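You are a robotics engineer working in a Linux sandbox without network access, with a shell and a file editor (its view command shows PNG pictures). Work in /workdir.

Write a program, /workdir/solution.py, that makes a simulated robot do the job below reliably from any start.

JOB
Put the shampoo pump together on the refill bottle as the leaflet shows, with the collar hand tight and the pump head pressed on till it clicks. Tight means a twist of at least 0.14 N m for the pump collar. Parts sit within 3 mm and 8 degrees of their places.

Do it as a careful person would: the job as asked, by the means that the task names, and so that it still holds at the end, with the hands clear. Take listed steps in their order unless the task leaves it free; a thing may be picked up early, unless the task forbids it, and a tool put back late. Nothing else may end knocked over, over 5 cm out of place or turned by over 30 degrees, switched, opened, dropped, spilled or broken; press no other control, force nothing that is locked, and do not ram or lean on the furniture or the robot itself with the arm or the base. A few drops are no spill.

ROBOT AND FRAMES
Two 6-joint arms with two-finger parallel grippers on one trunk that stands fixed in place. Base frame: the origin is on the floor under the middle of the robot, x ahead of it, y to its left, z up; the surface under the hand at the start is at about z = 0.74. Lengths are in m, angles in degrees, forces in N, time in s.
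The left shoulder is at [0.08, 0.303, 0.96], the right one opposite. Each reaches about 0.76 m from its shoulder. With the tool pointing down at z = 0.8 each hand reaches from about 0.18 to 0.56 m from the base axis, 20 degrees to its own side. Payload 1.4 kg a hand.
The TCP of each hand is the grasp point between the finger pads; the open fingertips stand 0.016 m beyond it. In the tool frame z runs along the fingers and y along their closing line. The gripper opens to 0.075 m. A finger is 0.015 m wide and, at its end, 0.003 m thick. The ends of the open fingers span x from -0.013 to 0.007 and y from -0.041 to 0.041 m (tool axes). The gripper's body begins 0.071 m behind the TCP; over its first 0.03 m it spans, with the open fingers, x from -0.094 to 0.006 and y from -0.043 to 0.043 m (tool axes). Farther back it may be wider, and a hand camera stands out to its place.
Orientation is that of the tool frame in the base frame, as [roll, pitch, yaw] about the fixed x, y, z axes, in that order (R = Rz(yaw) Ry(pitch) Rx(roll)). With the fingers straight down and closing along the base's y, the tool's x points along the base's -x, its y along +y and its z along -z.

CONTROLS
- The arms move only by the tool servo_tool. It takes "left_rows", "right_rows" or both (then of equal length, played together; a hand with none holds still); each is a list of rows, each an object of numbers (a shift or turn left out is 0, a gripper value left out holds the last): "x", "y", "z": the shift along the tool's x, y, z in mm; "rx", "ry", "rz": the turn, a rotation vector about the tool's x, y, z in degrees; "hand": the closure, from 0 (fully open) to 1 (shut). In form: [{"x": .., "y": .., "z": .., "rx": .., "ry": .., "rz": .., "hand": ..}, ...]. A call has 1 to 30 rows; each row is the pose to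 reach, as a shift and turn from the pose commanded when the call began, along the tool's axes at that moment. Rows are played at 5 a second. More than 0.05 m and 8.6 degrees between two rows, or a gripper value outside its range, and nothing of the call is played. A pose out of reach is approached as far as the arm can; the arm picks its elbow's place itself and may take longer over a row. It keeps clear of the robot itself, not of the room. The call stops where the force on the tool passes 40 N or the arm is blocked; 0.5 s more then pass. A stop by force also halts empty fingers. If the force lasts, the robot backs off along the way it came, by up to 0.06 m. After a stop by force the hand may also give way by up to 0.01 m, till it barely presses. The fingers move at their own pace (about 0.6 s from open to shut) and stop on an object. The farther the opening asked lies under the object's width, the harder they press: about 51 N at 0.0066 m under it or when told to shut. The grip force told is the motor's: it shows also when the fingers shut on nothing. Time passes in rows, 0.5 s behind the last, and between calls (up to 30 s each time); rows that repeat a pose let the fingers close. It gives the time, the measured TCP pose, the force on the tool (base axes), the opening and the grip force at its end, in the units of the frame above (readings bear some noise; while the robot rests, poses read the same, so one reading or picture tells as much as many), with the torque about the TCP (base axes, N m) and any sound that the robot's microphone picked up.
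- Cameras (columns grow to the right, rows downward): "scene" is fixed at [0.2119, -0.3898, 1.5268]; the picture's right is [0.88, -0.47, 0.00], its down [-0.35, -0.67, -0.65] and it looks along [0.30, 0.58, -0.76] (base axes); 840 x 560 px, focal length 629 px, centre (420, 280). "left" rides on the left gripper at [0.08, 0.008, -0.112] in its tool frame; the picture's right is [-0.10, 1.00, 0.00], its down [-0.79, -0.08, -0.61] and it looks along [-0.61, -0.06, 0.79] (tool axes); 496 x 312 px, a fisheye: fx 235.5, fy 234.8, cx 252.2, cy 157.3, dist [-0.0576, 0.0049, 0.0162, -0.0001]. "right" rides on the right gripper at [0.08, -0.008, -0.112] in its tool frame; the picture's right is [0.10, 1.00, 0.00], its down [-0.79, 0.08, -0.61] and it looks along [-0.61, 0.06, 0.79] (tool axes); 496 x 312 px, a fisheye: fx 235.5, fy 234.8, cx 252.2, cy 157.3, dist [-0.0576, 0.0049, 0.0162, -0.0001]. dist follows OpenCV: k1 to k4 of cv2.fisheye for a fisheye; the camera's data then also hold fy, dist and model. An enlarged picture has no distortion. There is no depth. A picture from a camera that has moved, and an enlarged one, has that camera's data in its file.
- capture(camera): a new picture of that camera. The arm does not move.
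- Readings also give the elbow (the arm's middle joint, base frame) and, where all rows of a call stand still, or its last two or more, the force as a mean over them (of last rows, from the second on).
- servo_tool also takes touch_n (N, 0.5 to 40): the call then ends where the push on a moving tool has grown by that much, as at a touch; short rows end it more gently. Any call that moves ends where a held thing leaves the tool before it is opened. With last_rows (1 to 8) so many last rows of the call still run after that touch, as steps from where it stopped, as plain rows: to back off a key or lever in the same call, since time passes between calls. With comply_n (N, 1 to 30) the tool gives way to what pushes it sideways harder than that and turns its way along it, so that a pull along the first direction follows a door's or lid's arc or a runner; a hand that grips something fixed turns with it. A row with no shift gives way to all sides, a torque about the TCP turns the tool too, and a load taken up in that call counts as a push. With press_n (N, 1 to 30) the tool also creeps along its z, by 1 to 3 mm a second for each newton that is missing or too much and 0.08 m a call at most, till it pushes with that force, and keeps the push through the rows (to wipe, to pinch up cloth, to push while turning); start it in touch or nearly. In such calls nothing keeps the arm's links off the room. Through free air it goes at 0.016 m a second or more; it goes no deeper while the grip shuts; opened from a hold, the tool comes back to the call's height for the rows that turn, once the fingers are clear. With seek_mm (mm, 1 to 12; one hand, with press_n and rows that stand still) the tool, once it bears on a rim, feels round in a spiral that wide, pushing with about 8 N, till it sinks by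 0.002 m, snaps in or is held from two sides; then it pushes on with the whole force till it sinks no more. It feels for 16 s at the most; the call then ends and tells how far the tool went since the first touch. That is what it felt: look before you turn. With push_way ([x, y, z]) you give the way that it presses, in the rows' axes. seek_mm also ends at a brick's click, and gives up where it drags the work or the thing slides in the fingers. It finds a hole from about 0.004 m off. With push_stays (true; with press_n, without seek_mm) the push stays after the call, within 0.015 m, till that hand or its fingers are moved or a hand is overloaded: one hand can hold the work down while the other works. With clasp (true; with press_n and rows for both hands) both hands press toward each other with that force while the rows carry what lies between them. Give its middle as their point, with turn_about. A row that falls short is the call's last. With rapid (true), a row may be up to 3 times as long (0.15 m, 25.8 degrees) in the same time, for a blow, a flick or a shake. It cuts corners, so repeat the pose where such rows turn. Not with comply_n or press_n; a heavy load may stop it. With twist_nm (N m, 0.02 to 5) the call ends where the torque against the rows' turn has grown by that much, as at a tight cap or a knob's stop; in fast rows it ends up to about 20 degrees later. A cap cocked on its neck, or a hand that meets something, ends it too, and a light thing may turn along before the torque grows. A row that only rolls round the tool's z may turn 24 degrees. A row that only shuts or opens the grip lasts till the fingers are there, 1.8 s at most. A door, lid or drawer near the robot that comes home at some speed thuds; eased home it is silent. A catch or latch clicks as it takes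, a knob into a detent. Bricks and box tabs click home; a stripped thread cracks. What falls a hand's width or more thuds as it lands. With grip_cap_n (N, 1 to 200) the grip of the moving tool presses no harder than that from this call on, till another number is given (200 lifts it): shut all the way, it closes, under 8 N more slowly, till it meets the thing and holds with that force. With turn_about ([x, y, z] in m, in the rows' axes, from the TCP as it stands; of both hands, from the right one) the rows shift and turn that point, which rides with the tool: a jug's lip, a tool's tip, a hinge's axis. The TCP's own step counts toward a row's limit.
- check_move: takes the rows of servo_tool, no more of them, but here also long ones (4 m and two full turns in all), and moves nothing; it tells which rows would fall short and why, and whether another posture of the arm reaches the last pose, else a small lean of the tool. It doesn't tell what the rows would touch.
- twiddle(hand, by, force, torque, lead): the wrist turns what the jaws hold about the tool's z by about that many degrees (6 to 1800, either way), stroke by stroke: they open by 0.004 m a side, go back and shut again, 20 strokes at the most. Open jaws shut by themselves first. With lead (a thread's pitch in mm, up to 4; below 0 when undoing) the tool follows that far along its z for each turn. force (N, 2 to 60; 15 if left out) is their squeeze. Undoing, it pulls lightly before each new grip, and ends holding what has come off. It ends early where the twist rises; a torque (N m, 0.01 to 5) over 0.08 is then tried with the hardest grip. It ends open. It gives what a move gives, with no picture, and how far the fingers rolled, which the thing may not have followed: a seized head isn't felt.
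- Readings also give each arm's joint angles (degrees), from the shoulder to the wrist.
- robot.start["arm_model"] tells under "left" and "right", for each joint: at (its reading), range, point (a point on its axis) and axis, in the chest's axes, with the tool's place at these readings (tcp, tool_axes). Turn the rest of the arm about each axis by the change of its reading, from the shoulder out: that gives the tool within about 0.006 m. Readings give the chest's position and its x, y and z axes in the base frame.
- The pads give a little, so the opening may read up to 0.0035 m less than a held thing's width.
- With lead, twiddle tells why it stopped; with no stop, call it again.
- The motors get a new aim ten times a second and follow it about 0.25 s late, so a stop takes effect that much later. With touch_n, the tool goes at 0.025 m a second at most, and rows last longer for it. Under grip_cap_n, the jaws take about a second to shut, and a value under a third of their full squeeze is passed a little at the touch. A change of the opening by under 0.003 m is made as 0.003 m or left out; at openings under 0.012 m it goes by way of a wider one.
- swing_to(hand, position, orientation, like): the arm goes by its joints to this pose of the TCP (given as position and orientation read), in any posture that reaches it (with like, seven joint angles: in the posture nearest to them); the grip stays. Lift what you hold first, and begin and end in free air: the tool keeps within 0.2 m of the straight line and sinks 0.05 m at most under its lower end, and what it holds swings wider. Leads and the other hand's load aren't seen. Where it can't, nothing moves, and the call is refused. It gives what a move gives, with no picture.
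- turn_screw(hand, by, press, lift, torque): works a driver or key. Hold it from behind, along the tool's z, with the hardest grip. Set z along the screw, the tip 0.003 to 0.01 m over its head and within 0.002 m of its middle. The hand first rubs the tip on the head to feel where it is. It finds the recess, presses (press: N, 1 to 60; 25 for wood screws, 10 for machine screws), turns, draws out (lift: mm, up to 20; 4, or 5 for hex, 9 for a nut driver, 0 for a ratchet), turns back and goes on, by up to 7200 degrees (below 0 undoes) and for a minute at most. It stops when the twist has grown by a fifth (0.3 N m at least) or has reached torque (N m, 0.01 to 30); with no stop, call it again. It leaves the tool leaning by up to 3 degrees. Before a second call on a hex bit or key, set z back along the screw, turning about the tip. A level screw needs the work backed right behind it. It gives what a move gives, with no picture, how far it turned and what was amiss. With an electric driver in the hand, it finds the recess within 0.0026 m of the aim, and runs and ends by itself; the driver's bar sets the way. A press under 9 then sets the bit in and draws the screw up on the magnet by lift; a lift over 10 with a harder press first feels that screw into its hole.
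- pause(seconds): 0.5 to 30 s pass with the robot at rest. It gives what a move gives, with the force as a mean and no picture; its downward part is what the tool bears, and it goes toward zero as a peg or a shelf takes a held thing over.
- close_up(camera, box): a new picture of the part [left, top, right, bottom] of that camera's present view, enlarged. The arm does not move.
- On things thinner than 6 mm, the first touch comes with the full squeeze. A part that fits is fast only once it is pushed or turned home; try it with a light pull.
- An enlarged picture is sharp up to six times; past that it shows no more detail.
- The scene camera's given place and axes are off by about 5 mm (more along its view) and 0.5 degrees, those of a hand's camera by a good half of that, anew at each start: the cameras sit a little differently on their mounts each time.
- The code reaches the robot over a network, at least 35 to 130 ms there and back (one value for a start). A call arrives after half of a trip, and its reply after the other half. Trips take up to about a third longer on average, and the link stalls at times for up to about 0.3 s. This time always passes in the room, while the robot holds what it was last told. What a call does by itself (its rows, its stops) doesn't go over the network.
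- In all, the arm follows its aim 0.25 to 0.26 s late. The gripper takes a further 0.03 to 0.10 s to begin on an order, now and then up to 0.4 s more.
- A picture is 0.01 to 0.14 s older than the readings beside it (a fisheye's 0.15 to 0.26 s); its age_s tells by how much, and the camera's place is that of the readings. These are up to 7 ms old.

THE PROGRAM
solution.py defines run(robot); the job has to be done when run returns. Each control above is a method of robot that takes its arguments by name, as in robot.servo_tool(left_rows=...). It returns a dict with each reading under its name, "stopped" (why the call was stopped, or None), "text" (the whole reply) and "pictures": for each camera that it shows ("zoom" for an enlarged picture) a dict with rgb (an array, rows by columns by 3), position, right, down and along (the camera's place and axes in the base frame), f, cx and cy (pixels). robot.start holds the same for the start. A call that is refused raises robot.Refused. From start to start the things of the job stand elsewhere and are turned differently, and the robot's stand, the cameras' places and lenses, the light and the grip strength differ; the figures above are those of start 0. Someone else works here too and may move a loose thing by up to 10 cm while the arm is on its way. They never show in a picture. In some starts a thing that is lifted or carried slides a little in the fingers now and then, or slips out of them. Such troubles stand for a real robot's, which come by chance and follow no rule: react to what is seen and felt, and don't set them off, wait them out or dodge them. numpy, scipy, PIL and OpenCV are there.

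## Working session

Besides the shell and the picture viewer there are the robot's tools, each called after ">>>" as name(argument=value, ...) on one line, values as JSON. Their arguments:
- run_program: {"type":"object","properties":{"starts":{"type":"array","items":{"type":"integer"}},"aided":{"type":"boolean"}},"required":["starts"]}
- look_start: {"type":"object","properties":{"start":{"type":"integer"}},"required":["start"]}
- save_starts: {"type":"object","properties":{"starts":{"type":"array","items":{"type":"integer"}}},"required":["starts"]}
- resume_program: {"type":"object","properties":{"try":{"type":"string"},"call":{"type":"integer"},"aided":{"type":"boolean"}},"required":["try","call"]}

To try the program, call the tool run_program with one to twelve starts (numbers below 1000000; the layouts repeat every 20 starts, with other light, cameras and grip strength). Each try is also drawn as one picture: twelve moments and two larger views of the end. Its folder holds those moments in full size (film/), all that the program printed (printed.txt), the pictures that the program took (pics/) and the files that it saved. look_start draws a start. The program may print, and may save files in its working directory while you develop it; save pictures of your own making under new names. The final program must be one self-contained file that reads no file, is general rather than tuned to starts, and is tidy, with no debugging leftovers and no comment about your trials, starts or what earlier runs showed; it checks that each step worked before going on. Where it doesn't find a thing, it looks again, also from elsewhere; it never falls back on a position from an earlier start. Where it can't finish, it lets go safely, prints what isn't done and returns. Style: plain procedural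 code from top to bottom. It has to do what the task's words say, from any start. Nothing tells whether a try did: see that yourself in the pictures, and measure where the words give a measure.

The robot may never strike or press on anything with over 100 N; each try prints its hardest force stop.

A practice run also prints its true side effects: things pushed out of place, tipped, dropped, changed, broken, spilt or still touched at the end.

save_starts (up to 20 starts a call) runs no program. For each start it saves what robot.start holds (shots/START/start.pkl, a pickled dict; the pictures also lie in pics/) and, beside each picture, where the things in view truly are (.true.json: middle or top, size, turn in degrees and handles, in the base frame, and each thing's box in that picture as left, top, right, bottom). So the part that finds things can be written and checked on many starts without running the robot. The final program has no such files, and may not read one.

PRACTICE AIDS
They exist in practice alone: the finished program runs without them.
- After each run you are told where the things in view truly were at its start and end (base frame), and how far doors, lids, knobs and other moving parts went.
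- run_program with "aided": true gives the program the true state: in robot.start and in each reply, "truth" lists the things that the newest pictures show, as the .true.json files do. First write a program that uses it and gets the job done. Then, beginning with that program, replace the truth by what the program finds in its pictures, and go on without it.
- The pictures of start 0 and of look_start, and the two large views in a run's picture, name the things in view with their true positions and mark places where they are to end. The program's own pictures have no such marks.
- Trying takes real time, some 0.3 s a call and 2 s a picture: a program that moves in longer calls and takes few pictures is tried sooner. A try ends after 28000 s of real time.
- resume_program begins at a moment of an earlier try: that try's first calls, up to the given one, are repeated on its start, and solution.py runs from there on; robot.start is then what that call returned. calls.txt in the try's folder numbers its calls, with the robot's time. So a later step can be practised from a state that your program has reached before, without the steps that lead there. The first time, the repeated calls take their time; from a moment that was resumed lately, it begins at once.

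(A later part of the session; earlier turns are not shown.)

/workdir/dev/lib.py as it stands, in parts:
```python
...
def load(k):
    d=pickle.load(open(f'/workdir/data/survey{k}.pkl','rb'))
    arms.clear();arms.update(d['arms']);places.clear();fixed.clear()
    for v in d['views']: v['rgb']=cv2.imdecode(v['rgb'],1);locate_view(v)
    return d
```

```bash
cd /workdir && cat src/l_look.py src/m_hands.py
```

```text
# ---------------------------------------------------------------- going places and looking at things

def travel(robot, hand, goal):
    """Take an arm to these joint angles on a clear way."""
    way = None if goal is None else route(hand, goal)
    if way is None:
        raise RuntimeError(f"the {hand} arm has no clear way")
    path = [q for a, b in itertools.pairwise([arms[hand]["q"], *way]) for q in sweep(hand, a, b)]
    if follow(robot, {hand: path})["stopped"] or abs(arms[hand]["q"] - goal).max() > 4:
        log("  off", hand, arms[hand]["q"], goal, DEV["reply"]["text"])  # DEBUG
        raise RuntimeError(f"the {hand} arm did not get through")


def park(robot, hand):
    if abs(arms[hand]["q"] - REST).max() > 5:
        travel(robot, hand, REST)


def viewpoints(hand, target, away, elevations, bodies):
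    """Clear postures in which a hand's camera faces a target: joint angles, and where the camera then is."""
    points, found = laden(hand), []
    for azimuth, elevation in itertools.product(range(0, 360, 20), elevations):
        eye = target + at(rz(azimuth) @ ry(-elevation), [away, 0, 0])
        postures = [joints_for(hand, aimed(hand, eye, target, roll), 6) for roll in range(-135, 181, 45)]
        for q in sorted((q for q in postures if q is not None), key=lambda q: norm(q - REST)):
            if clearance(hand, q, points, bodies, 20) >= 20:
                found.append((q, eye))
                break
    return found


def exposure(points, eye, bodies):
    """The share of the points that an eye sees past the bodies."""
    seen = np.ones(len(points), bool)
    for body, T, margin in bodies:
        seen[seen] = ~hidden(points[seen], eye, body, T, min(margin, 2))
    return seen.mean()


def next_view(robot, hand, options, target, eyes):
    """Go to the viewpoint that adds most to those in eyes. Options hold joint angles, eye and exposure."""
    def worth(option):
        q, eye, seen = option
        fresh = min([angle_between(eye - target, other - target) for other in eyes] + [65]) / 65
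        return seen * fresh - abs(q - arms[hand]["q"]).max() / 600

    for q, eye, _ in sorted(options, key=worth, reverse=True)[:5]:
        if route(hand, q) is not None:
            travel(robot, hand, q)
            eyes.append(eye)
            return True
    return False


def look_at(robot, name, middle, radius, count=3):
    """Enlarged views from several sides of the place where a thing is sought."""
    hand = "left" if middle[1] > 0 else "right"
    park(robot, OTHER[hand])
    points, others = middle + disc(min(radius / 2, 25), 0), around(name, *built * (name in built))
    elevations = (25, 40) if name == "bottle" else (38, 55, 72)
    options = [(q, eye, exposure(points, eye, others))
               for q, eye in viewpoints(hand, middle, 165 + 0.7 * radius, elevations, obstacles(hand))]
    eyes = []
    views = [close_up(robot, hand, middle, radius) for _ in range(count) if next_view(robot, hand, options, middle, eyes)]
    return [view for view in views if view]


def middle_of(name, T=None):
    return at(places[name] if T is None else T, BODIES[name]["middle"])


def search(robot, name, middle, radius, least):
    views = look_at(robot, name, middle, radius)
    return find(views, name, middle[:2] + [[-radius], [radius]], least) if len(views) > 1 else None


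def locate(robot, name):
    """Measure a thing from close by. Where it is not where it was, search farther and farther from there."""
    near = BODIES[name]["radius"] + 25
    tiles = [np.array([x, y, TABLE + 20]) for x in (330, 540) for y in (-300, -110, 90, 290, 470)]
    last = middle_of(name) if name in places else np.array([480, 300 if name in PARTS[:4] else -100, TABLE + 20])
    for i, middle in enumerate([last, last, *sorted(tiles, key=lambda tile: norm(tile - last))]):
        if i or name not in places:
            T = search(robot, name, middle, 140, 0.1)
            if T is None:
                continue
            places[name] = T
        T = search(robot, name, middle_of(name), near, 0.35)
        if T is not None:
            places[name] = T
            report(name)  # DEBUG
            return
    raise RuntimeError(f"the {name} is nowhere to be seen")


def set_bottle(T):
    """Enter the bottle, with all that is on it, at T."""
    for name in built:
        places[name] = T @ shift(z=SEATS[name][1] if name in SEATS else 0)


def refit(robot, hand, name, doubt):
    """Correct a thing's place by one picture from a hand. Returns whether the picture bears the thing out."""
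    body = BODIES[name]
    middle, radius = (at(places[name], 100 * UP), 45) if name == "bottle" else (middle_of(name), body["radius"] + 12)
    view = close_up(robot, hand, middle, radius)
    if view is None:
        return False
    view["doubt"] = view["doubt"] / 5
    poses, support, _ = fit([view], {name: guess(name, places[name], doubt)}, around(name))
    log("refit", name, support[name], gap(places[name], poses[name]))  # DEBUG
    if (support[name] or 0) < 0.3:
        return False
    if name in built:
        set_bottle(shift(*middle_of(name, poses[name]) - middle_of(name)) @ places["bottle"])
    else:
        places[name] = poses[name]
    return True


def measure(robot, hand, name, stands, doubt=1.0):
    """Measure a held part against the part that it goes onto, from both hands; the other one takes so many stands."""
    base, watcher, T = SEATS[name][0], OTHER[hand], tool(hand) @ arms[hand]["holds"][name]
    mouth = at(places[base], UP * 2 * BODIES[base]["middle"][2])
    top = at(T, UP * 2 * BODIES[name]["middle"][2])
    middle, radius = (mouth + top) / 2 - 6 * UP, norm(top - mouth) / 2 + 22
    views = [close_up(robot, hand, middle, radius)]
    eyes = [(tool(hand) @ arms[hand]["mount"])[:3, 3]]
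    if stands:
        lowered = joints_for(hand, shift(z=places["bottle"][2, 3] + SEATS[name][1] - T[2, 3]) @ tool(hand), -30)
        bodies = obstacles(watcher) + [(BODIES[name], T, 0)] + (arm_bodies(hand, lowered) if lowered is not None else [])
        points = np.vstack([mouth + disc(14, 0, count=8), at(T, disc(9, 4, count=8)), middle_of(name, T)])
        options = [(q, eye, exposure(points, eye, arm_bodies(hand, arms[hand]["q"])))
                   for q, eye in viewpoints(watcher, middle, 190 + 0.5 * radius, (8, 20, 32), bodies)]
        views += [close_up(robot, watcher, middle, radius) for _ in range(stands)
                  if next_view(robot, watcher, options, middle, eyes)]
    else:
        views.append(close_up(robot, watcher, middle, radius))
    views = [dict(view, doubt=view["doubt"] * (0.2 if view["hand"] == hand else 2)) for view in views if view]
    slack = {"ball": (1.5, 0.3, 1, 0.01, 0.01, 0.01)}.get(name, (2.5, 0.5, 2.5, 1.5, 5, 3))
    guesses = {name: (LOOKS[name], T, tool(hand) @ shift(z=10), np.array(slack) * doubt),
               base: guess(base, places[base], np.array([2.5, 2, 0.3, 0.01]) * doubt)}
    poses, support, _ = fit(views, guesses, around(base), (5, 4, 3, 2, 1.4, 1, 1))
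    log("measure", name, support, "held", gap(T, poses[name]), "base", gap(places[base], poses[base]))  # DEBUG
    if (support[base] or 0) < 0.2:
        raise RuntimeError(f"the {base} is not where it was")
    arms[hand]["holds"][name] = inv(tool(hand)) @ poses[name]
    set_bottle(shift(*at(poses[base], at(inv(places[base]), mouth)) - mouth) @ places["bottle"])


# ---------------------------------------------------------------- taking and placing things

def slide(robot, hand, goal, pace=10.0, within=None):
    """Move the jaws straight to a pose, and trim them to within so many mm of it."""
    if not glide(robot, hand, goal, pace):
        raise RuntimeError(f"the {hand} hand was stopped short")
    if within:
        settle(robot, hand, goal, within)


def check_grip(hand, name):
    """Make sure by the jaws' opening that a thing is between them."""
    if not -4.5 < arms[hand]["opening"] - arms[hand]["width"] < 3:
        log("opening", arms[hand]["opening"], arms[hand]["width"])  # DEBUG
        raise RuntimeError(f"the {name} is not in the hand")


def pick(robot, name, hand, G, width, opening):
    """Take a thing with the jaws at G in its frame, looking at it on the way down."""
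    jaws(robot, hand, opening)
    travel(robot, hand, joints_for(hand, backed(places[name] @ G, hover(name))))
    turn_doubt = (0.01, 0.01) if name in ("bottle", "ball") else (2, 2)
    for away in (hover(name) / 2, 0):
        if not refit(robot, hand, name, (2, 0.7, *turn_doubt)):
            raise RuntimeError(f"the {name} is not where it was")
        slide(robot, hand, backed(places[name] @ G, away), 6, 0.7)
    log("at grasp", gap(tool(hand), places[name] @ G))  # DEBUG
    jaws(robot, hand, 0, GRIPS[name][0])
    log("gripped", arms[hand]["opening"], DEV["reply"][hand + "_finger_force"])  # DEBUG
    arms[hand]["width"] = width
    check_grip(hand, name)
    H = inv(tool(hand)) @ places[name]
    H = shift(y=-at(H, G[:3, 3] * UP)[1]) @ H
    frame = H @ inv(places[name])
    arms[hand]["holds"] = {part: frame @ places.pop(part) for part in (built if name in built else [name])}


def release(robot, hand, play=8.0):
    """Open the jaws by so much, and enter what they held where it then is."""
    places.update({name: tool(hand) @ H for name, H in arms[hand]["holds"].items()})
    arms[hand]["holds"] = {}
    jaws(robot, hand, arms[hand]["width"] + play)


def withdraw(robot, hand, away):
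    glide(robot, hand, backed(tool(hand), away))


def placing(hand, name, goal, keyed=False):
    """The pose of the jaws that puts a held thing at goal; unless keyed, turned about its axis as it is now."""
    H = arms[hand]["holds"][name]
    T = tool(hand) @ H
    return (goal if keyed else pose(tipping(T[:3, 2], goal[:3, 2]) @ T[:3, :3], goal[:3, 3])) @ inv(H)


def low_way(hand, goal):
    """Poses on the lowest clear way by which a hand can carry the bottle upright to goal, or None."""
    start, points = tool(hand), laden(hand)
    bodies = [(body, T, margin + 4) for body, T, margin in obstacles(hand)]
    step = gap(start, goal)
    aside = unit(np.cross(UP, step[:3]))
    for lift, bow in itertools.product((10, 24, 45, 70, 100), (0, 20, -20, 45, -45, 75, -75)):
        poses = [shift(*UP * lift + aside * bow * np.sin(np.pi * t)) @ nudged(start, step * t) for t in paced(24)]
        path = [joints_for(hand, T) for T in poses]
        if all(q is not None and clearance(hand, q, points, bodies) > 3 - 5 * (i < 3 or i > 20) for i, q in enumerate(path)):
            log("carry", lift, bow)  # DEBUG
            return [shift(z=lift) @ start, *poses]
    return None


def move_bottle(robot, goal, keyed):
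    """Carry the bottle upright and low to goal."""
    plan = choose_grasp("bottle", goal, keyed)
    if plan is None:
        raise RuntimeError("the bottle cannot be taken")
    hand, G, width, opening, goal = plan
    park(robot, OTHER[hand])
    pick(robot, "bottle", hand, G, width, opening)
    goal = placing(hand, "bottle", goal, True)
    way = low_way(hand, goal)
    if way is None:
        raise RuntimeError("there is no way to carry the bottle")
    slide(robot, hand, way[0], 6)
    log("lifted", gap(tool(hand), way[0]), DEV["reply"][hand + "_force"])  # DEBUG
    follow(robot, {hand: [joints_for(hand, T) for T in way[1:]]})
    check_grip(hand, "bottle")
    slide(robot, hand, shift(z=-2) @ goal, 4)
    release(robot, hand, 16)
    T = places["bottle"]
    set_bottle(shift(*T[:2, 3], TABLE) @ rz(heading(T[:3, 0])))
    withdraw(robot, hand, hover("bottle"))


def on_axis(hand, name, height):
    """The pose of the jaws that holds a part in line over the bottle, at a height above the bottle's foot."""
    return placing(hand, name, places["bottle"] @ shift(z=height), name == "head")


def line_up(robot, hand, name, height, stands):
    """Bring a held part in line over the bottle at this height, measuring till it is."""
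    for turn in range(4):
        measure(robot, hand, name, stands * (turn == 0), 1 if turn == 0 else 0.4)
        check_grip(hand, name)
        goal, foot = on_axis(hand, name, height), arms[hand]["holds"][name][:3, 3]
        miss, tilt = at(goal, foot) - at(tool(hand), foot), norm(gap(tool(hand), goal)[3:])
        log("  miss", miss, tilt)  # DEBUG
        if norm(miss[:2]) < 4 and tilt < 3:
            return
        slide(robot, hand, goal, 4, 0.7)
    raise RuntimeError(f"the {name} could not be lined up")


def lower(robot, hand, name, entry, end):
    """Lower a lined-up part to its entry height, trim it there, and go on to the end. Returns how far it fell short."""
    goal, foot = on_axis(hand, name, entry), arms[hand]["holds"][name][:3, 3]
    slide(robot, hand, goal, 5)
    settle(robot, hand, goal, 0.5, foot)
    log("  entry", at(goal, foot) - at(tool(hand), foot), DEV["reply"][hand + "_force"])  # DEBUG
    goal = on_axis(hand, name, end)
    slide(robot, hand, goal, 2.5)
    log("  end", at(goal, foot) - at(tool(hand), foot), DEV["reply"][hand + "_force"])  # DEBUG
    return at(tool(hand), foot)[2] - at(goal, foot)[2]


def fetch(robot, name):
    """Find a part, take it and bring it over the bottle. Returns the hand."""
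    locate(robot, name)
    seat = places["bottle"] @ shift(z=SEATS[name][1])
    for hand in SIDE:
        park(robot, hand) if hand != ("left" if middle_of(name)[1] > 0 else "right") else None
    plan = choose_grasp(name, seat, name == "head")
    if plan is None:
        raise RuntimeError(f"the {name} cannot be taken")
    hand, G, width, opening, seat = plan
    park(robot, OTHER[hand])
    pick(robot, name, hand, G, width, opening)
    glide(robot, hand, shift(z=50) @ tool(hand), 8)
    check_grip(hand, name)
    over = shift(z=stack_top() + 12 - seat[2, 3]) @ seat
    travel(robot, hand, joints_for(hand, placing(hand, name, over, True), 0))
    check_grip(hand, name)
    return hand
```

```bash
cd /workdir && cat dev/hook.py dev/fake.py dev/s5.py dev/all.sh dev/lib.py dev/x_b.py
```

```text
import pickle,time,os,traceback,sys,copy,re
np.set_printoptions(precision=2,suppress=True,linewidth=200,legacy='1.25')
DEV={'calls':0,'time':0,'truth':{},'first':{},'t0':time.time(),'gauge':np.eye(4),'n':0,'dyn':[]}
NAMES={'bottle':'refill bottle','seal':'neck seal','barrel':'pump barrel','ball':'valve ball','spring':'pump spring','piston':'piston','collar':'pump collar','head':'pump head','valve board':'valve board','plunger board':'plunger board'}
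START=int(re.search(r'start(\d+)',os.getcwd()).group(1)) if 'start' in os.getcwd() else 0
def fmt(a):
    if isinstance(a,float): return '%.2f'%a
    if isinstance(a,dict): return '{'+', '.join(f'{k}: {fmt(v)}' for k,v in a.items())+'}'
    if isinstance(a,(list,tuple)): return '['+', '.join(map(fmt,a))+']'
    if isinstance(a,np.ndarray) and a.shape==(4,4): return '<%s z%s y%.0f>'%(a[:3,3].round(1),a[:3,2].round(2),heading(a[:3,0]))
    return str(a)
def log(*a):
    with open('log.txt','a') as f: f.write('%d %.0fs '%(DEV['calls'],DEV['time'])+' '.join(map(fmt,a))+'\n')
def keep_truth(r):
    t=r.get('truth')
    if t:
        for x in (t['things'] if isinstance(t,dict) and 'things' in t else t):
            if isinstance(x,dict): DEV['truth'][x['name']]=dict(x,call=DEV['calls']);DEV['first'].setdefault(x['name'],x)
def report(*names):
    for n in names:
        t=DEV['truth'].get(NAMES[n])
        if t:
            c=np.array(t['centre'])*1e3
            log('   TRUTH',n,c,'tilt',t['tilt'],'yaw',t['yaw'],'z',np.array(t['foot_top_z'])*1e3-740,'age',DEV['calls']-t['call'],*(('err',at(inv(DEV['gauge']),middle_of(n))-c,'tilt',angle_between(places[n][:3,2],UP)) if n in places else ()),{k:v for k,v in t.items() if k not in ('name','centre','size','yaw','tilt','foot_top_z','box','call')} or '')
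class Spy:
    def __init__(s,robot): s.robot=robot;s.start=robot.start;s.Refused=robot.Refused;keep_truth(robot.start)
    def __getattr__(s,name):
        def call(**k):
            DEV['calls']+=1
            try: r=getattr(s.robot,name)(**k)
            except s.Refused as e:
                log('REFUSED',name,str(e)[:300]);raise
            DEV['time']=r.get('time',DEV['time']);keep_truth(r)
            if 'left_position' in r:
                DEV['reply']={k:v for k,v in r.items() if k not in('pictures','truth')}
                DEV['dyn'].append((DEV['calls'],name,{h:a.get('command') for h,a in arms.items()},DEV['reply']))
                other=[l for l in r['text'].split('\n') if l and not re.match(r'(left|right|time|chest)',l)]
                if other and name!='swing_to': log('   SAID',name,' | '.join(other)[:500])
            return r
        return call
def dump(name,obj):
    with open(name,'wb') as f: pickle.dump(obj,f)
def checkpoint(tag):
    dump('state_%s.pkl'%tag,dict(arms=arms,places=places,fixed=fixed,built=built,dev={k:DEV[k] for k in ('calls','time','truth','first','gauge')},extra=DEV.get('extra')))
    log('CHECKPOINT',tag)
def restore(path):
    d=pickle.load(open(path,'rb'));arms.update(d['arms']);places.update(d['places']);fixed.update(d['fixed']);built[:]=d['built'];DEV.update(d['dev']);DEV['extra']=d['extra']
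def cached(robot):
    P,A,Gg,L=pickle.load(open(f'/workdir/data/found{START}.pkl','rb'))
    wake(robot)
    for h in SIDE: arms[h].update({k:A[h][k] for k in ('base','offset','mount','table')})
    places.update(P);fixed['leaflet']=(solid('white',blocks=L[0]['pieces'],spacing=50),*L[1:]);DEV['gauge']=Gg
    follow(robot,{h:sweep(h,arms[h]['q'],REST) for h in SIDE})
def pack(v): return {**{k:x for k,x in v.items() if k!='hands'},'rgb':cv2.imencode('.jpg',v['rgb'],[1,97])[1]}
def bodyname(b): return next((n for n in LOOKS if LOOKS[n] is b or BODIES[n] is b),'post' if b is POST else None)
_fit,_find=fit,find
def overlay(v,cam,things,others):
    v=dict(v,T=cam);im=v['rgb'].copy()
    for body,T in things:
        p,t,a,free=visible_edges(v,body,T,[*v['hands'],*others,*[(b,U,0) for b,U in things if U is not T]])
        for u,f in zip(project(v,p),free): cv2.circle(im,tuple(u.round().astype(int).tolist()),1,(0,255,0) if f else (255,255,0),-1)
    return im
def keep(kind,views,names,things,cams,others,**more):
    DEV['n']+=1;os.makedirs('ov',exist_ok=True);tag='ov/%04d_%s_%s'%(DEV['calls'],kind,'_'.join(map(str,names)))
    if len(views)>5 or not views: return
    cv2.imwrite(tag+'.jpg',np.hstack([overlay(v,cams.get(v['stand'],v['T']),things,others) for v in views])[...,::-1],[1,88])
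    dump(tag+'.pkl',dict(views=[pack(v) for v in views],arms=arms,places=places,built=built,truth=DEV['truth'],gauge=DEV['gauge'],others=[(bodyname(b),T,m) for b,T,m in others],**more))
def fit(views,guesses,others=(),*a,**k):
    r=_fit(views,guesses,others,*a,**k)
    if not DEV.get('finding') and -1 not in guesses:
        keep('fit',views,list(guesses),[(guesses[n][0],r[0][n]) for n in guesses],r[2],others,guesses={n:(bodyname(g[0]),*g[1:]) for n,g in guesses.items()},result=r)
    return r
def find(views,name,*a,**k):
    DEV['finding']=True
    try: T=_find(views,name,*a,**k)
    finally: DEV['finding']=False
    keep('find',views,[name],[(LOOKS[name],T)] if T is not None else [],{},around(name),args=a,result=T)
    return T
def hooked(f):
    def g(robot):
        try: f(Spy(robot))
        except Exception:
            log(traceback.format_exc());print(traceback.format_exc()[-200:])
        log('real',time.time()-DEV['t0'],'cpu',time.process_time());dump('dyn.pkl',DEV['dyn'])
    return g
"""Dry run of solution.py on a kinematic robot with perfect perception: python3 fake.py START"""
import os,sys,pickle,numpy as np
k=sys.argv[1];os.makedirs(f'/tmp/fake_start{k}',exist_ok=True);os.chdir(f'/tmp/fake_start{k}');open('log.txt','w')
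exec(compile(open('/workdir/solution.py').read(),'/workdir/solution.py','exec'))
class Fake:
    class Refused(Exception): pass
    def __init__(s):
        s.start=pickle.load(open(f'/workdir/shots/{k}/start.pkl','rb'));s.T={h:read_pose(s.start,h) for h in SIDE};s.w={h:75 for h in SIDE};s.t=0
        s.truth=list(pickle.load(open(f'/workdir/data/survey{k}.pkl','rb'))['truth'].values())
    def reply(s):
        r={'stopped':None,'text':'','time':s.t,'truth':s.truth}
        for h,T in s.T.items():
            r.update({h+'_position':T[:3,3]/1e3,h+'_orientation':Rotation.from_matrix(T[:3,:3]).as_euler('xyz',degrees=True),h+'_grip_width':s.w[h]/1e3,h+'_force':[0,0,0],h+'_mean force':[0,0,0],h+'_finger_force':0,h+'_wrist_torque':[0,0,0]})
        return r
    def servo_tool(s,**k):
        for h in SIDE:
            T0=last=s.T[h];rows=k.get(h+'_rows',[]);assert len(rows)<=30
            for r in rows:
                T=T0@pose(rot([r.get(a,0) for a in('rx','ry','rz')]),[r.get(a,0) for a in 'xyz']);g=gap(last,T);assert norm(g[:3])<50 and norm(g[3:])<8.6,g;last=T
                if 'hand' in r: s.w[h]=75*(1-r['hand']) if r['hand']<1 or 'grip_cap_n' not in k else s.width
            s.T[h]=last
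        s.t+=.7+.2*max(len(k.get(h+'_rows',[])) for h in SIDE);return s.reply()
    def swing_to(s,**k): return s.reply()
    def twiddle(s,**k): return s.reply()
    def pause(s,**k): return s.reply()
    def close_up(s,**k): s.t+=.1;DEV['pics']=DEV.get('pics',0)+1;return {'pictures':{'zoom':{'rgb':np.full((496,496,3),100,np.uint8),'f':900,'cx':248,'cy':248}}}
R=Fake();PLAY*=0;DROOP*=0
def find(views,name,*a,**kw):
    if name=='ball': return DEV['gauge']@shift(*np.array(DEV['truth']['valve ball']['centre'])*1e3-[0,0,6.5])
    T=places[name]
    return T@shift(z=2*BODIES[name]['middle'][2])@rx(180) if name in('seal','collar') and T[2,2]<0 else T
def fit(views,g,*a,**kw): return {n:x[1] for n,x in g.items()},{n:1. for n in g},{}
_pick=pick
def pick(robot,name,hand,G,width,*a,**kw): R.width=width;return _pick(robot,name,hand,G,width,*a,**kw)
run(R);print(k,'sim',R.t,'calls',DEV['calls'],'pics',DEV.get('pics'),'cpu',time.process_time())
from lib import *
def prepare(k):
    d=load(k);V=d['views']
    for h in SIDE:
        arms[h]['table']=np.median([tones(v['rgb'][::8,::8]) for v in V if v['hand']==h],(0,1,2))
    for v in V: v['table']=table_tones(v['rgb'],arms[v['hand']]['table'])
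    return d,V
if __name__=='__main__':
  for k in [int(a) for a in sys.argv[1:] if a!='-v']:
    d,V=prepare(k);t0=time.time()
    fixed['leaflet']=find_leaflet(d['spots']);find_boards(V)
    for n in ['bottle','collar','piston','seal','barrel','head','spring','ball']:
        T=find(V,n)
        if T is not None: places[n]=T
    G=level();fixed['leaflet']=find_leaflet(at(G,d['spots']))
    A=np.array([np.array(d['truth'][NAMES[n]]['centre'])*1e3 for n in places]);B=np.array([at(places[n],BODIES[n]['middle']) for n in places])
    ok=norm(A-B)<25;a=A[ok]-A[ok].mean(0);b=B[ok]-B[ok].mean(0);yaw=np.degrees(np.arctan2((a[:,0]*b[:,1]-a[:,1]*b[:,0]).sum(),(a[:,:2]*b[:,:2]).sum()))
    Gg=shift(*B[ok].mean(0)[:2])@rz(yaw)@shift(*-A[ok].mean(0)[:2]);E=at(inv(Gg),B)-A
    print(k,gap(shift(510,50,740),G@shift(510,50,740))[2:5],' | '.join('%s %d,%d,%d %d'%(n[:3],*e.round(),round(angle_between(places[n][:3,2],UP)-d['truth'][NAMES[n]]['tilt']))+(' y%d'%wrap(heading(places[n][:3,0])-yaw-d['truth'][NAMES[n]]['yaw']) if n in ('head',*BOARDS) else '') for n,e in zip(places,E)),set(NAMES)-set(places) or '','t %.1f'%(time.time()-t0),flush=True)
    pickle.dump((dict(places),dict(arms),Gg,fixed['leaflet']),open(f'../data/found{k}.pkl','wb'))
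export OMP_NUM_THREADS=1; python3 $1 $(seq 0 9) $2 > /tmp/a.txt 2>&1 & python3 $1 $(seq 10 19) $2 > /tmp/b.txt 2>&1; wait; cat /tmp/a.txt /tmp/b.txt > /tmp/all.txt
import glob,pickle,sys,os,time
for f in sorted(glob.glob('/workdir/src/*.py')): exec(compile(open(f).read(),f,'exec'))
np.set_printoptions(precision=2,suppress=True,linewidth=200)
VERB='-v' in sys.argv
def fmt(a):
    if isinstance(a,np.ndarray) and a.shape==(4,4): return '<%s z%s>'%(a[:3,3].round(1),a[:3,2].round(2))
    if isinstance(a,(tuple,list)): return '['+' '.join(map(fmt,a))+']'
    if isinstance(a,dict): return '{'+', '.join(f'{k}: {fmt(v)}' for k,v in a.items())+'}'
    return '%.2f'%a if isinstance(a,float) else str(a)
def log(*a):
    if VERB: print(*map(fmt,a))
def sheet(ims,name='/workdir/pics/v.png',cols=4,size=400):
    ims=[cv2.resize(i,(size,size),interpolation=cv2.INTER_AREA) for i in ims]
    while len(ims)%cols: ims.append(np.zeros_like(ims[0]))
    cv2.imwrite(name,np.vstack([np.hstack(ims[i:i+cols]) for i in range(0,len(ims),cols)])[...,::-1])
def dump(*a): pass
def overlay(view,things,cam=None,others=()):
    v=dict(view,T=view['T'] if cam is None else cam);im=cv2.resize(view['rgb'],None,fx=2,fy=2,interpolation=cv2.INTER_CUBIC)
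    for body,T in things:
        p,t,a,free=visible_edges(v,body,T,[*view['hands'],*others,*[(b,U,0) for b,U in things if U is not T]])
        for u,f in zip(project(v,p),free): cv2.circle(im,tuple((u*2+.5).round().astype(int).tolist()),1,(0,255,0) if f else (255,255,0),-1)
    return im
NAMES={'bottle':'refill bottle','seal':'neck seal','barrel':'pump barrel','ball':'valve ball','spring':'pump spring','piston':'piston','collar':'pump collar','head':'pump head','valve board':'valve board','plunger board':'plunger board'}
def load(k):
    d=pickle.load(open(f'/workdir/data/survey{k}.pkl','rb'))
    arms.clear();arms.update(d['arms']);places.clear();fixed.clear()
    for v in d['views']: v['rgb']=cv2.imdecode(v['rgb'],1);locate_view(v)
    return d
def settle(*a,**k): pass
def friction(robot):
    rng=np.random.default_rng(START)
    home={h:joints_for(h,shift(rng.uniform(360,420),s*160,940)@rz(-s*rng.uniform(0,20))@ry(180)) for h,s in SIDE.items()}
    follow(robot,{h:sweep(h,arms[h]['q'],home[h]) for h in SIDE})
    out=[]
    for i in range(70):
        paths={};rec={}
        kind='approach' if i%2 else 'dither';n=int(rng.choice([1,2,4])) if kind=='approach' else int(rng.choice([4,6,8]))
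        for h in SIDE:
            q=arms[h]['q'];t=q+rng.uniform(-.45,.45,6)+np.clip(home[h]-q,-.1,.1);s=rng.choice([-1,1],6)
            if kind=='approach':
                d=rng.choice([.5,1,1.6])
                paths[h]=[t-s*(d+PLAY)]*2+[t+s*(PLAY-d*(1-(k+1)/n)) for k in range(n)]+[t+s*PLAY]
                rec[h]=dict(d=d)
            else:
                A=rng.choice([1,1.4,1.8,2.3,3]);fade=rng.choice([0,.5,.8])
                paths[h]=[t+s*PLAY*A*(-1)**k*(1-fade*k/(n-1)) for k in range(n)]+[t]
                rec[h]=dict(A=A,fade=fade)
            rec[h].update(kind=kind,n=n,s=s,t=t,q0=q,c0=arms[h]['command'],path=paths[h],h=h,start=START)
        command(robot,paths)
        for h in SIDE: out.append(dict(rec[h],q=arms[h]['q']))
    dump('fric.pkl',out)
def tell(robot,hand,*a):
    r=DEV['reply'];close_up(robot,hand,at(places['bottle'],[0,0,130]),60);t=DEV['truth'];c,b=t['pump collar'],t['refill bottle']
    log(*a,'F',r[hand+'_force'],'M',r[hand+'_wrist_torque'],'lag',arms[hand]['command']-arms[hand]['q'],'tcp',tool(hand),'w',arms[hand]['opening'],'collar',c['centre'][:2],c['yaw'],c['tilt'],c['foot_top_z'][0]*1e3-740,'bottle',b['centre'][:2],b['yaw'],b['tilt'])
def thread(robot,mode):
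    SEATS['collar']=('bottle',107,12)
    locate(robot,'bottle');move_bottle(robot,pose(places['bottle'],(370,0,TABLE)),True)
    hand=fetch(robot,'collar');line_up(robot,hand,'collar',134,2);lower(robot,hand,'collar',124,110)
    tell(robot,hand,'placed');release(robot,hand,12);withdraw(robot,hand,45);park(robot,OTHER[hand])
    z=DEV['truth']['pump collar']['foot_top_z'][0]*1e3-740;z=z if z>80 else 117
    P=lambda a,up=0: pose(rz(a),places['bottle'][:3,3])@shift(z=z+up)@grip_pose(20,0,5)
    bodies=obstacles(hand,'bottle','collar');ok=[rating(hand,[P(a),P(a,-10)],shell(58),bodies,5)>-50 for a in range(0,720,10)]
    runs=[(len(g),g[-1][0]*10) for v,g in((v,list(g)) for v,g in itertools.groupby(enumerate(ok),lambda x:x[1])) if v]
    n,a0=max(runs);span=min(10*(n-1),180);log('stroke',hand,n,a0)
    if mode[0]=='twiddle': a0-=span//2
    jaws(robot,hand,58);travel(robot,hand,joints_for(hand,P(a0,50)));glide(robot,hand,P(a0),6)
    if mode[0]=='twiddle':
        for i in range(4):
            note(robot.twiddle(hand=hand,by=360,force=20,torque=.2,lead=3));tell(robot,hand,'twiddled')
        return
    up=0
    for stroke in range(7):
        jaws(robot,hand,0,30);tell(robot,hand,'gripped')
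        for a in range(0,span,60):
            path=[joints_for(hand,P(a0-b,up-(b-a)/120),-1) for b in np.arange(a+6,min(a+60,span)+1,6)]
            r=follow(robot,{hand:path},**mode[1]);tell(robot,hand,'turned',a)
            if not r['stopped']: ease(robot,hand)
            up=min(0,at(inv(P(0)),tool(hand)[:3,3])[2]*-1)
            if r['stopped']: break
        jaws(robot,hand,58);tell(robot,hand,'opened')
        up=max(-20,DEV['truth']['pump collar']['foot_top_z'][0]*1e3-740-z)
        now=heading(tool(hand)[:3,0])+180;back=(a0-now)%360
        follow(robot,{hand:[joints_for(hand,P(a0-back*(1-t),up),-1) for t in np.linspace(0,1,int(back/7)+2)[1:]]})
def run(robot):
    cached(robot)
    modes={9:('twiddle',),0:('own',dict(press_n=10)),1:('own',dict(press_n=18)),16:('own',dict(press_n=15,twist_nm=.2)),10:('own',dict(press_n=25,twist_nm=.25))}
    thread(robot,modes[START]) if START in modes else friction(robot)
```

View /workdir/start0/pics/000_scene.png

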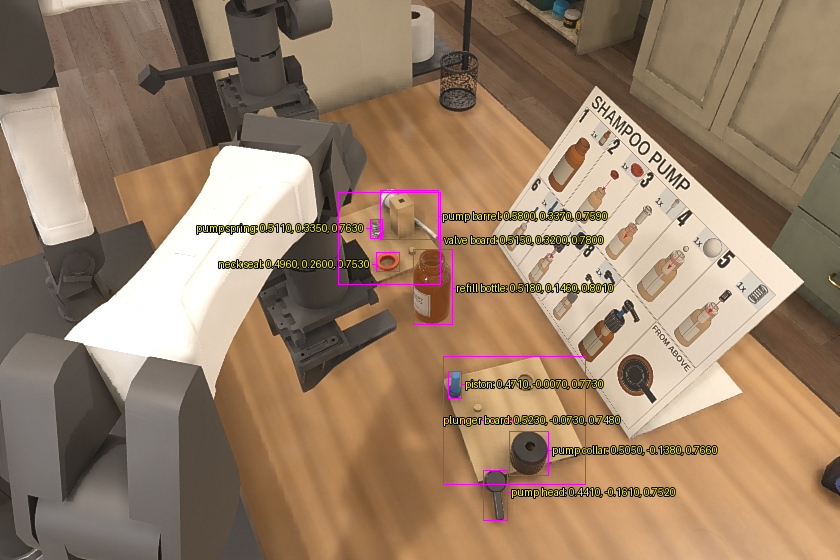

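```bash
cd /workdir && cat dev/p1.py dev/p6.py dev/q1.py dev/q5.py dev/mont.py; ls runs | tail -30; ls pics
```

```text
from lib import *
def world(k):
    d=pickle.load(open(f'/workdir/data/survey{k}.pkl','rb'))
    P,A,Gg,L=pickle.load(open(f'/workdir/data/found{k}.pkl','rb'))
    arms.clear();arms.update(A);places.clear();places.update(P);fixed.clear();fixed['leaflet']=(solid('white',blocks=L[0]['pieces'],spacing=50),*L[1:])
    for a in arms.values(): a.update(holds={},q=REST,command=REST,opening=75)
    for n in ('seal','collar'):
        if places[n][2,2]<0: places[n]=places[n]@shift(z=2*BODIES[n]['middle'][2])@rx(180)
    places['ball']=Gg@shift(*np.array(d['truth']['valve ball']['centre'])*1e3-[0,0,6.5])
    places['bottle']=pose(rz(d['truth']['refill bottle']['yaw']),places['bottle'][:3,3])
    built[:]=['bottle']
    return d
if __name__=='__main__':
  for k in [int(a) for a in sys.argv[1:] if a!='-v']:
    world(k);print('==',k);home=places['bottle'];spot=pose(home,(370,0,740))
    t=time.time();r=choose_grasp('bottle',spot,False)
    if r is None: print('NONE bottle')
    places['bottle']=spot
    for n in PARTS:
        seat=spot@shift(z=SEATS[n][1]);r=choose_grasp(n,seat,n=='head')
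        if r is None: print('NONE',n,fmt(places[n]))
        places[n]=seat;built.append(n)
    if choose_grasp('bottle',home,True) is None: print('NONE back')
    print('t %.1f'%(time.time()-t),flush=True)
from p1 import *
world(0)
pts=shell(56)
for h,lean in [(80,76),(80,72),(80,68),(66,62),(76,-72),(80,-75),(60,-62)]:
    T=grip_pose(h,lean,9);bodies=gripper('left',T,57)+[(CAMERA,T,0)]
    print('holder',h,lean,'table',at(T,shell(57))[:,2].min().round())
    for l2 in (-20,-10,0,10,20):
        print('   ',l2,' '.join('%3d'%room(at(shift(z=108)@rz(a)@grip_pose(24,l2,6),pts),bodies,0,50) for a in range(0,360,15)))
for spot in [(370,0),(330,0)]:
  B=shift(*spot,740)
  for hand in SIDE:
    print(spot,hand)
    for l2 in (-20,-10,0,10,20):
        print('  turn',l2,[a for a in range(0,360,15) if joints_for(hand,B@shift(z=108)@rz(a)@grip_pose(24,l2,6),4) is not None])
    for h,lean in [(80,72),(76,-72)]:
        print('  hold',lean,[a for a in range(0,360,10) if joints_for(hand,B@rz(a)@grip_pose(h,lean,9),4) is not None])
for k in range(20):
    world(k);print(k,[(n[:3],places[n][:2,3].round(),round(heading(places[n][:3,0]))) for n in BOARDS+['bottle']],min(at(places[n],BODIES[n]['skin'])[:,0].min() for n in places).round())
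from lib import *
def loadov(f):
    d=pickle.load(open(f,'rb'));arms.clear();arms.update(d['arms']);places.clear();places.update(d['places']);built[:]=d['built'];fixed.clear()
    for v in d['views']: v['rgb']=cv2.imdecode(v['rgb'],1);locate_view(v)
    d['others']=[((POST if n=='post' else BODIES[n]),T,m) for n,T,m in d['others'] if n]
    return d
if __name__=='__main__':
    ims=[]
    for f in sys.argv[2:]:
        d=loadov(f)
        for v in d['views']:
            print(v['table'])
            ims+=[v['rgb'],np.repeat((likeness(sys.argv[1],v['rgb'],v['table'])*255).astype(np.uint8)[...,None],3,2)]
    sheet(ims,cols=6,size=260)
from q1 import *
ims=[]
for f in sorted(glob.glob('../runs/01[12]_start*/ov/*find_bottle.pkl'))[:8]:
    d=loadov(f);T=d['result']
    if T is None: continue
    yaw=d['truth']['refill bottle']['yaw']+heading(d['gauge'][:3,0])
    a,z=np.meshgrid(np.arange(-180,180,1.)+yaw-90,np.arange(84,0,-1.))
    P=np.stack([28.7*np.cos(a*RAD),28.7*np.sin(a*RAD),z],-1)+T[:3,3];row=[]
    for v in d['views']:
        im=cv2.remap(v['rgb'],project(v,P).astype(np.float32),None,1)
        face=(unit(v['T'][:3,3]-P)[...,:2]*np.stack([np.cos(a*RAD),np.sin(a*RAD)],-1)).sum(-1)
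        im[face<.2]=0;im[-6:,::30]=255;row.append(im)
    ims.append(np.hstack((row+[0*im]*3)[:3]))
cv2.imwrite('../pics/v.png',cv2.resize(np.vstack(ims),None,fx=1.45,fy=1.45)[...,::-1])
import cv2,sys,glob,numpy as np
size=int(sys.argv[1]);cols=1560//size;ims=[]
for pat in sys.argv[2:]:
    r,rest=pat.split(':');r,k=r.split('s')
    for c in rest.split(','):
      for f in sorted(glob.glob(f'/workdir/runs/{int(r):03d}_start{k}/ov/{c.zfill(4) if c.isdigit() else c}*.jpg')):
        im=cv2.imread(f);h=im.shape[0]
        for i in range(im.shape[1]//h):
            t=cv2.resize(im[:,i*h:(i+1)*h],(size,size),interpolation=cv2.INTER_AREA)
            cv2.putText(t,f's{k} '+f.split('/')[-1][:-4],(3,12),0,.4,(255,255,255),1);ims.append(t)
while len(ims)%cols: ims.append(np.zeros_like(ims[0]))
cv2.imwrite('/workdir/pics/v.png',np.vstack([np.hstack(ims[i:i+cols]) for i in range(0,len(ims),cols)]))
009_start8
009_start9
010_start10
010_start11
010_start12
010_start13
010_start14
010_start15
010_start16
010_start17
010_start18
010_start19
011_start0
011_start1
011_start10
011_start16
011_start5
011_start9
012_start0
012_start1
012_start10
012_start12
012_start16
012_start2
012_start3
012_start4
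012_start6
012_start7
012_start8
012_start9
s_ball.png
s_barrel.png
s_bottle.png
s_collar.png
s_grip.png
s_head.png
s_piston.png
s_seal.png
s_spring.png
s_tip.png
s_tips.png
sv0.png
sv1.png
sv2.png
sv3.png
sv4.png
v.png
```

```bash
cd /workdir && cat dev/leaf.py; cat start0/pics/000_scene.json | head -50; python3 - <<'E'
import json
t=json.load(open('/workdir/shots/0/pics/'+[f for f in __import__('os').listdir('/workdir/shots/0/pics') if 'scene.true' in f][0]))
print(json.dumps(t)[:3000])
E
```

```text
import pickle,cv2,numpy as np
ims=[]
sift=cv2.SIFT_create()
ref=pickle.load(open('shots/0/start.pkl','rb'))['pictures']['scene']['rgb']
q=np.float32([[597,86],[803,280],[632,437],[490,235]]);d=np.float32([[0,0],[480,0],[480,400],[0,400]])
H=cv2.getPerspectiveTransform(q,d);R=cv2.warpPerspective(ref,H,(480,400),flags=cv2.INTER_CUBIC)
k0,d0=sift.detectAndCompute(R,None)
for i in range(20):
    im=pickle.load(open(f'shots/{i}/start.pkl','rb'))['pictures']['scene']['rgb']
    im2=cv2.warpPerspective(im,np.array([[1,0,300],[0,1,200],[0,0,1.]])@H,(1100,900),flags=cv2.INTER_CUBIC)
    k,dd=sift.detectAndCompute(im2,None)
    m=[a for a,b in cv2.BFMatcher().knnMatch(d0,dd,k=2) if a.distance<.8*b.distance]
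    G,ok=cv2.findHomography(np.float32([k[a.trainIdx].pt for a in m]),np.float32([k0[a.queryIdx].pt for a in m]),cv2.RANSAC,3)
    ims.append(cv2.warpPerspective(im2,G,(480,400))[210:400,90:480])
cv2.imwrite('pics/v.png',np.vstack([np.hstack(ims[i:i+4]) for i in range(0,20,4)])[...,::-1])
{"position": [0.2119, -0.3898, 1.5268], "right": [0.8839, -0.4676, 0.0], "down": [-0.3549, -0.6708, -0.6512], "along": [0.3045, 0.5756, -0.7589], "f": 628.7, "cx": 420.0, "cy": 280.0, "age_s": 0.037}{"time_s": 0.0, "things": [{"name": "refill bottle", "centre": [0.518, 0.146, 0.801], "size": [0.058, 0.058, 0.122], "yaw": -103.0, "tilt": 0, "foot_top_z": [0.74, 0.862], "box": [413, 249, 452, 324]}, {"name": "neck seal", "centre": [0.496, 0.26, 0.753], "size": [0.037, 0.037, 0.011], "yaw": 87.0, "tilt": 0, "foot_top_z": [0.748, 0.759], "box": [376, 252, 399, 271]}, {"name": "pump barrel", "centre": [0.58, 0.337, 0.759], "size": [0.037, 0.035, 0.131], "yaw": -163.0, "tilt": 83, "foot_top_z": [0.733, 0.784], "box": [380, 190, 438, 239]}, {"name": "pump spring", "centre": [0.511, 0.335, 0.763], "size": [0.018, 0.017, 0.03], "yaw": 21.0, "tilt": 0, "foot_top_z": [0.748, 0.778], "box": [370, 219, 382, 238]}, {"name": "piston", "centre": [0.471, -0.007, 0.773], "size": [0.018, 0.018, 0.05], "yaw": -134.0, "tilt": 0, "foot_top_z": [0.748, 0.798], "box": [448, 371, 461, 398]}, {"name": "pump collar", "centre": [0.505, -0.138, 0.766], "size": [0.046, 0.046, 0.036], "yaw": 87.0, "tilt": 0, "foot_top_z": [0.748, 0.783], "box": [509, 431, 548, 475]}, {"name": "pump head", "centre": [0.441, -0.161, 0.752], "size": [0.06, 0.028, 0.024], "yaw": -112.0, "tilt": 21, "foot_top_z": [0.729, 0.774], "box": [483, 470, 507, 520]}, {"name": "valve board", "centre": [0.515, 0.32, 0.78], "size": [0.17, 0.15, 0.08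], "yaw": -90.0, "tilt": 0, "foot_top_z": [0.74, 0.82], "box": [338, 192, 440, 284]}, {"name": "plunger board", "centre": [0.523, -0.073, 0.748], "size": [0.16, 0.15, 0.016], "yaw": -103.0, "tilt": 0, "foot_top_z": [0.74, 0.756], "box": [443, 356, 585, 484]}]}
```

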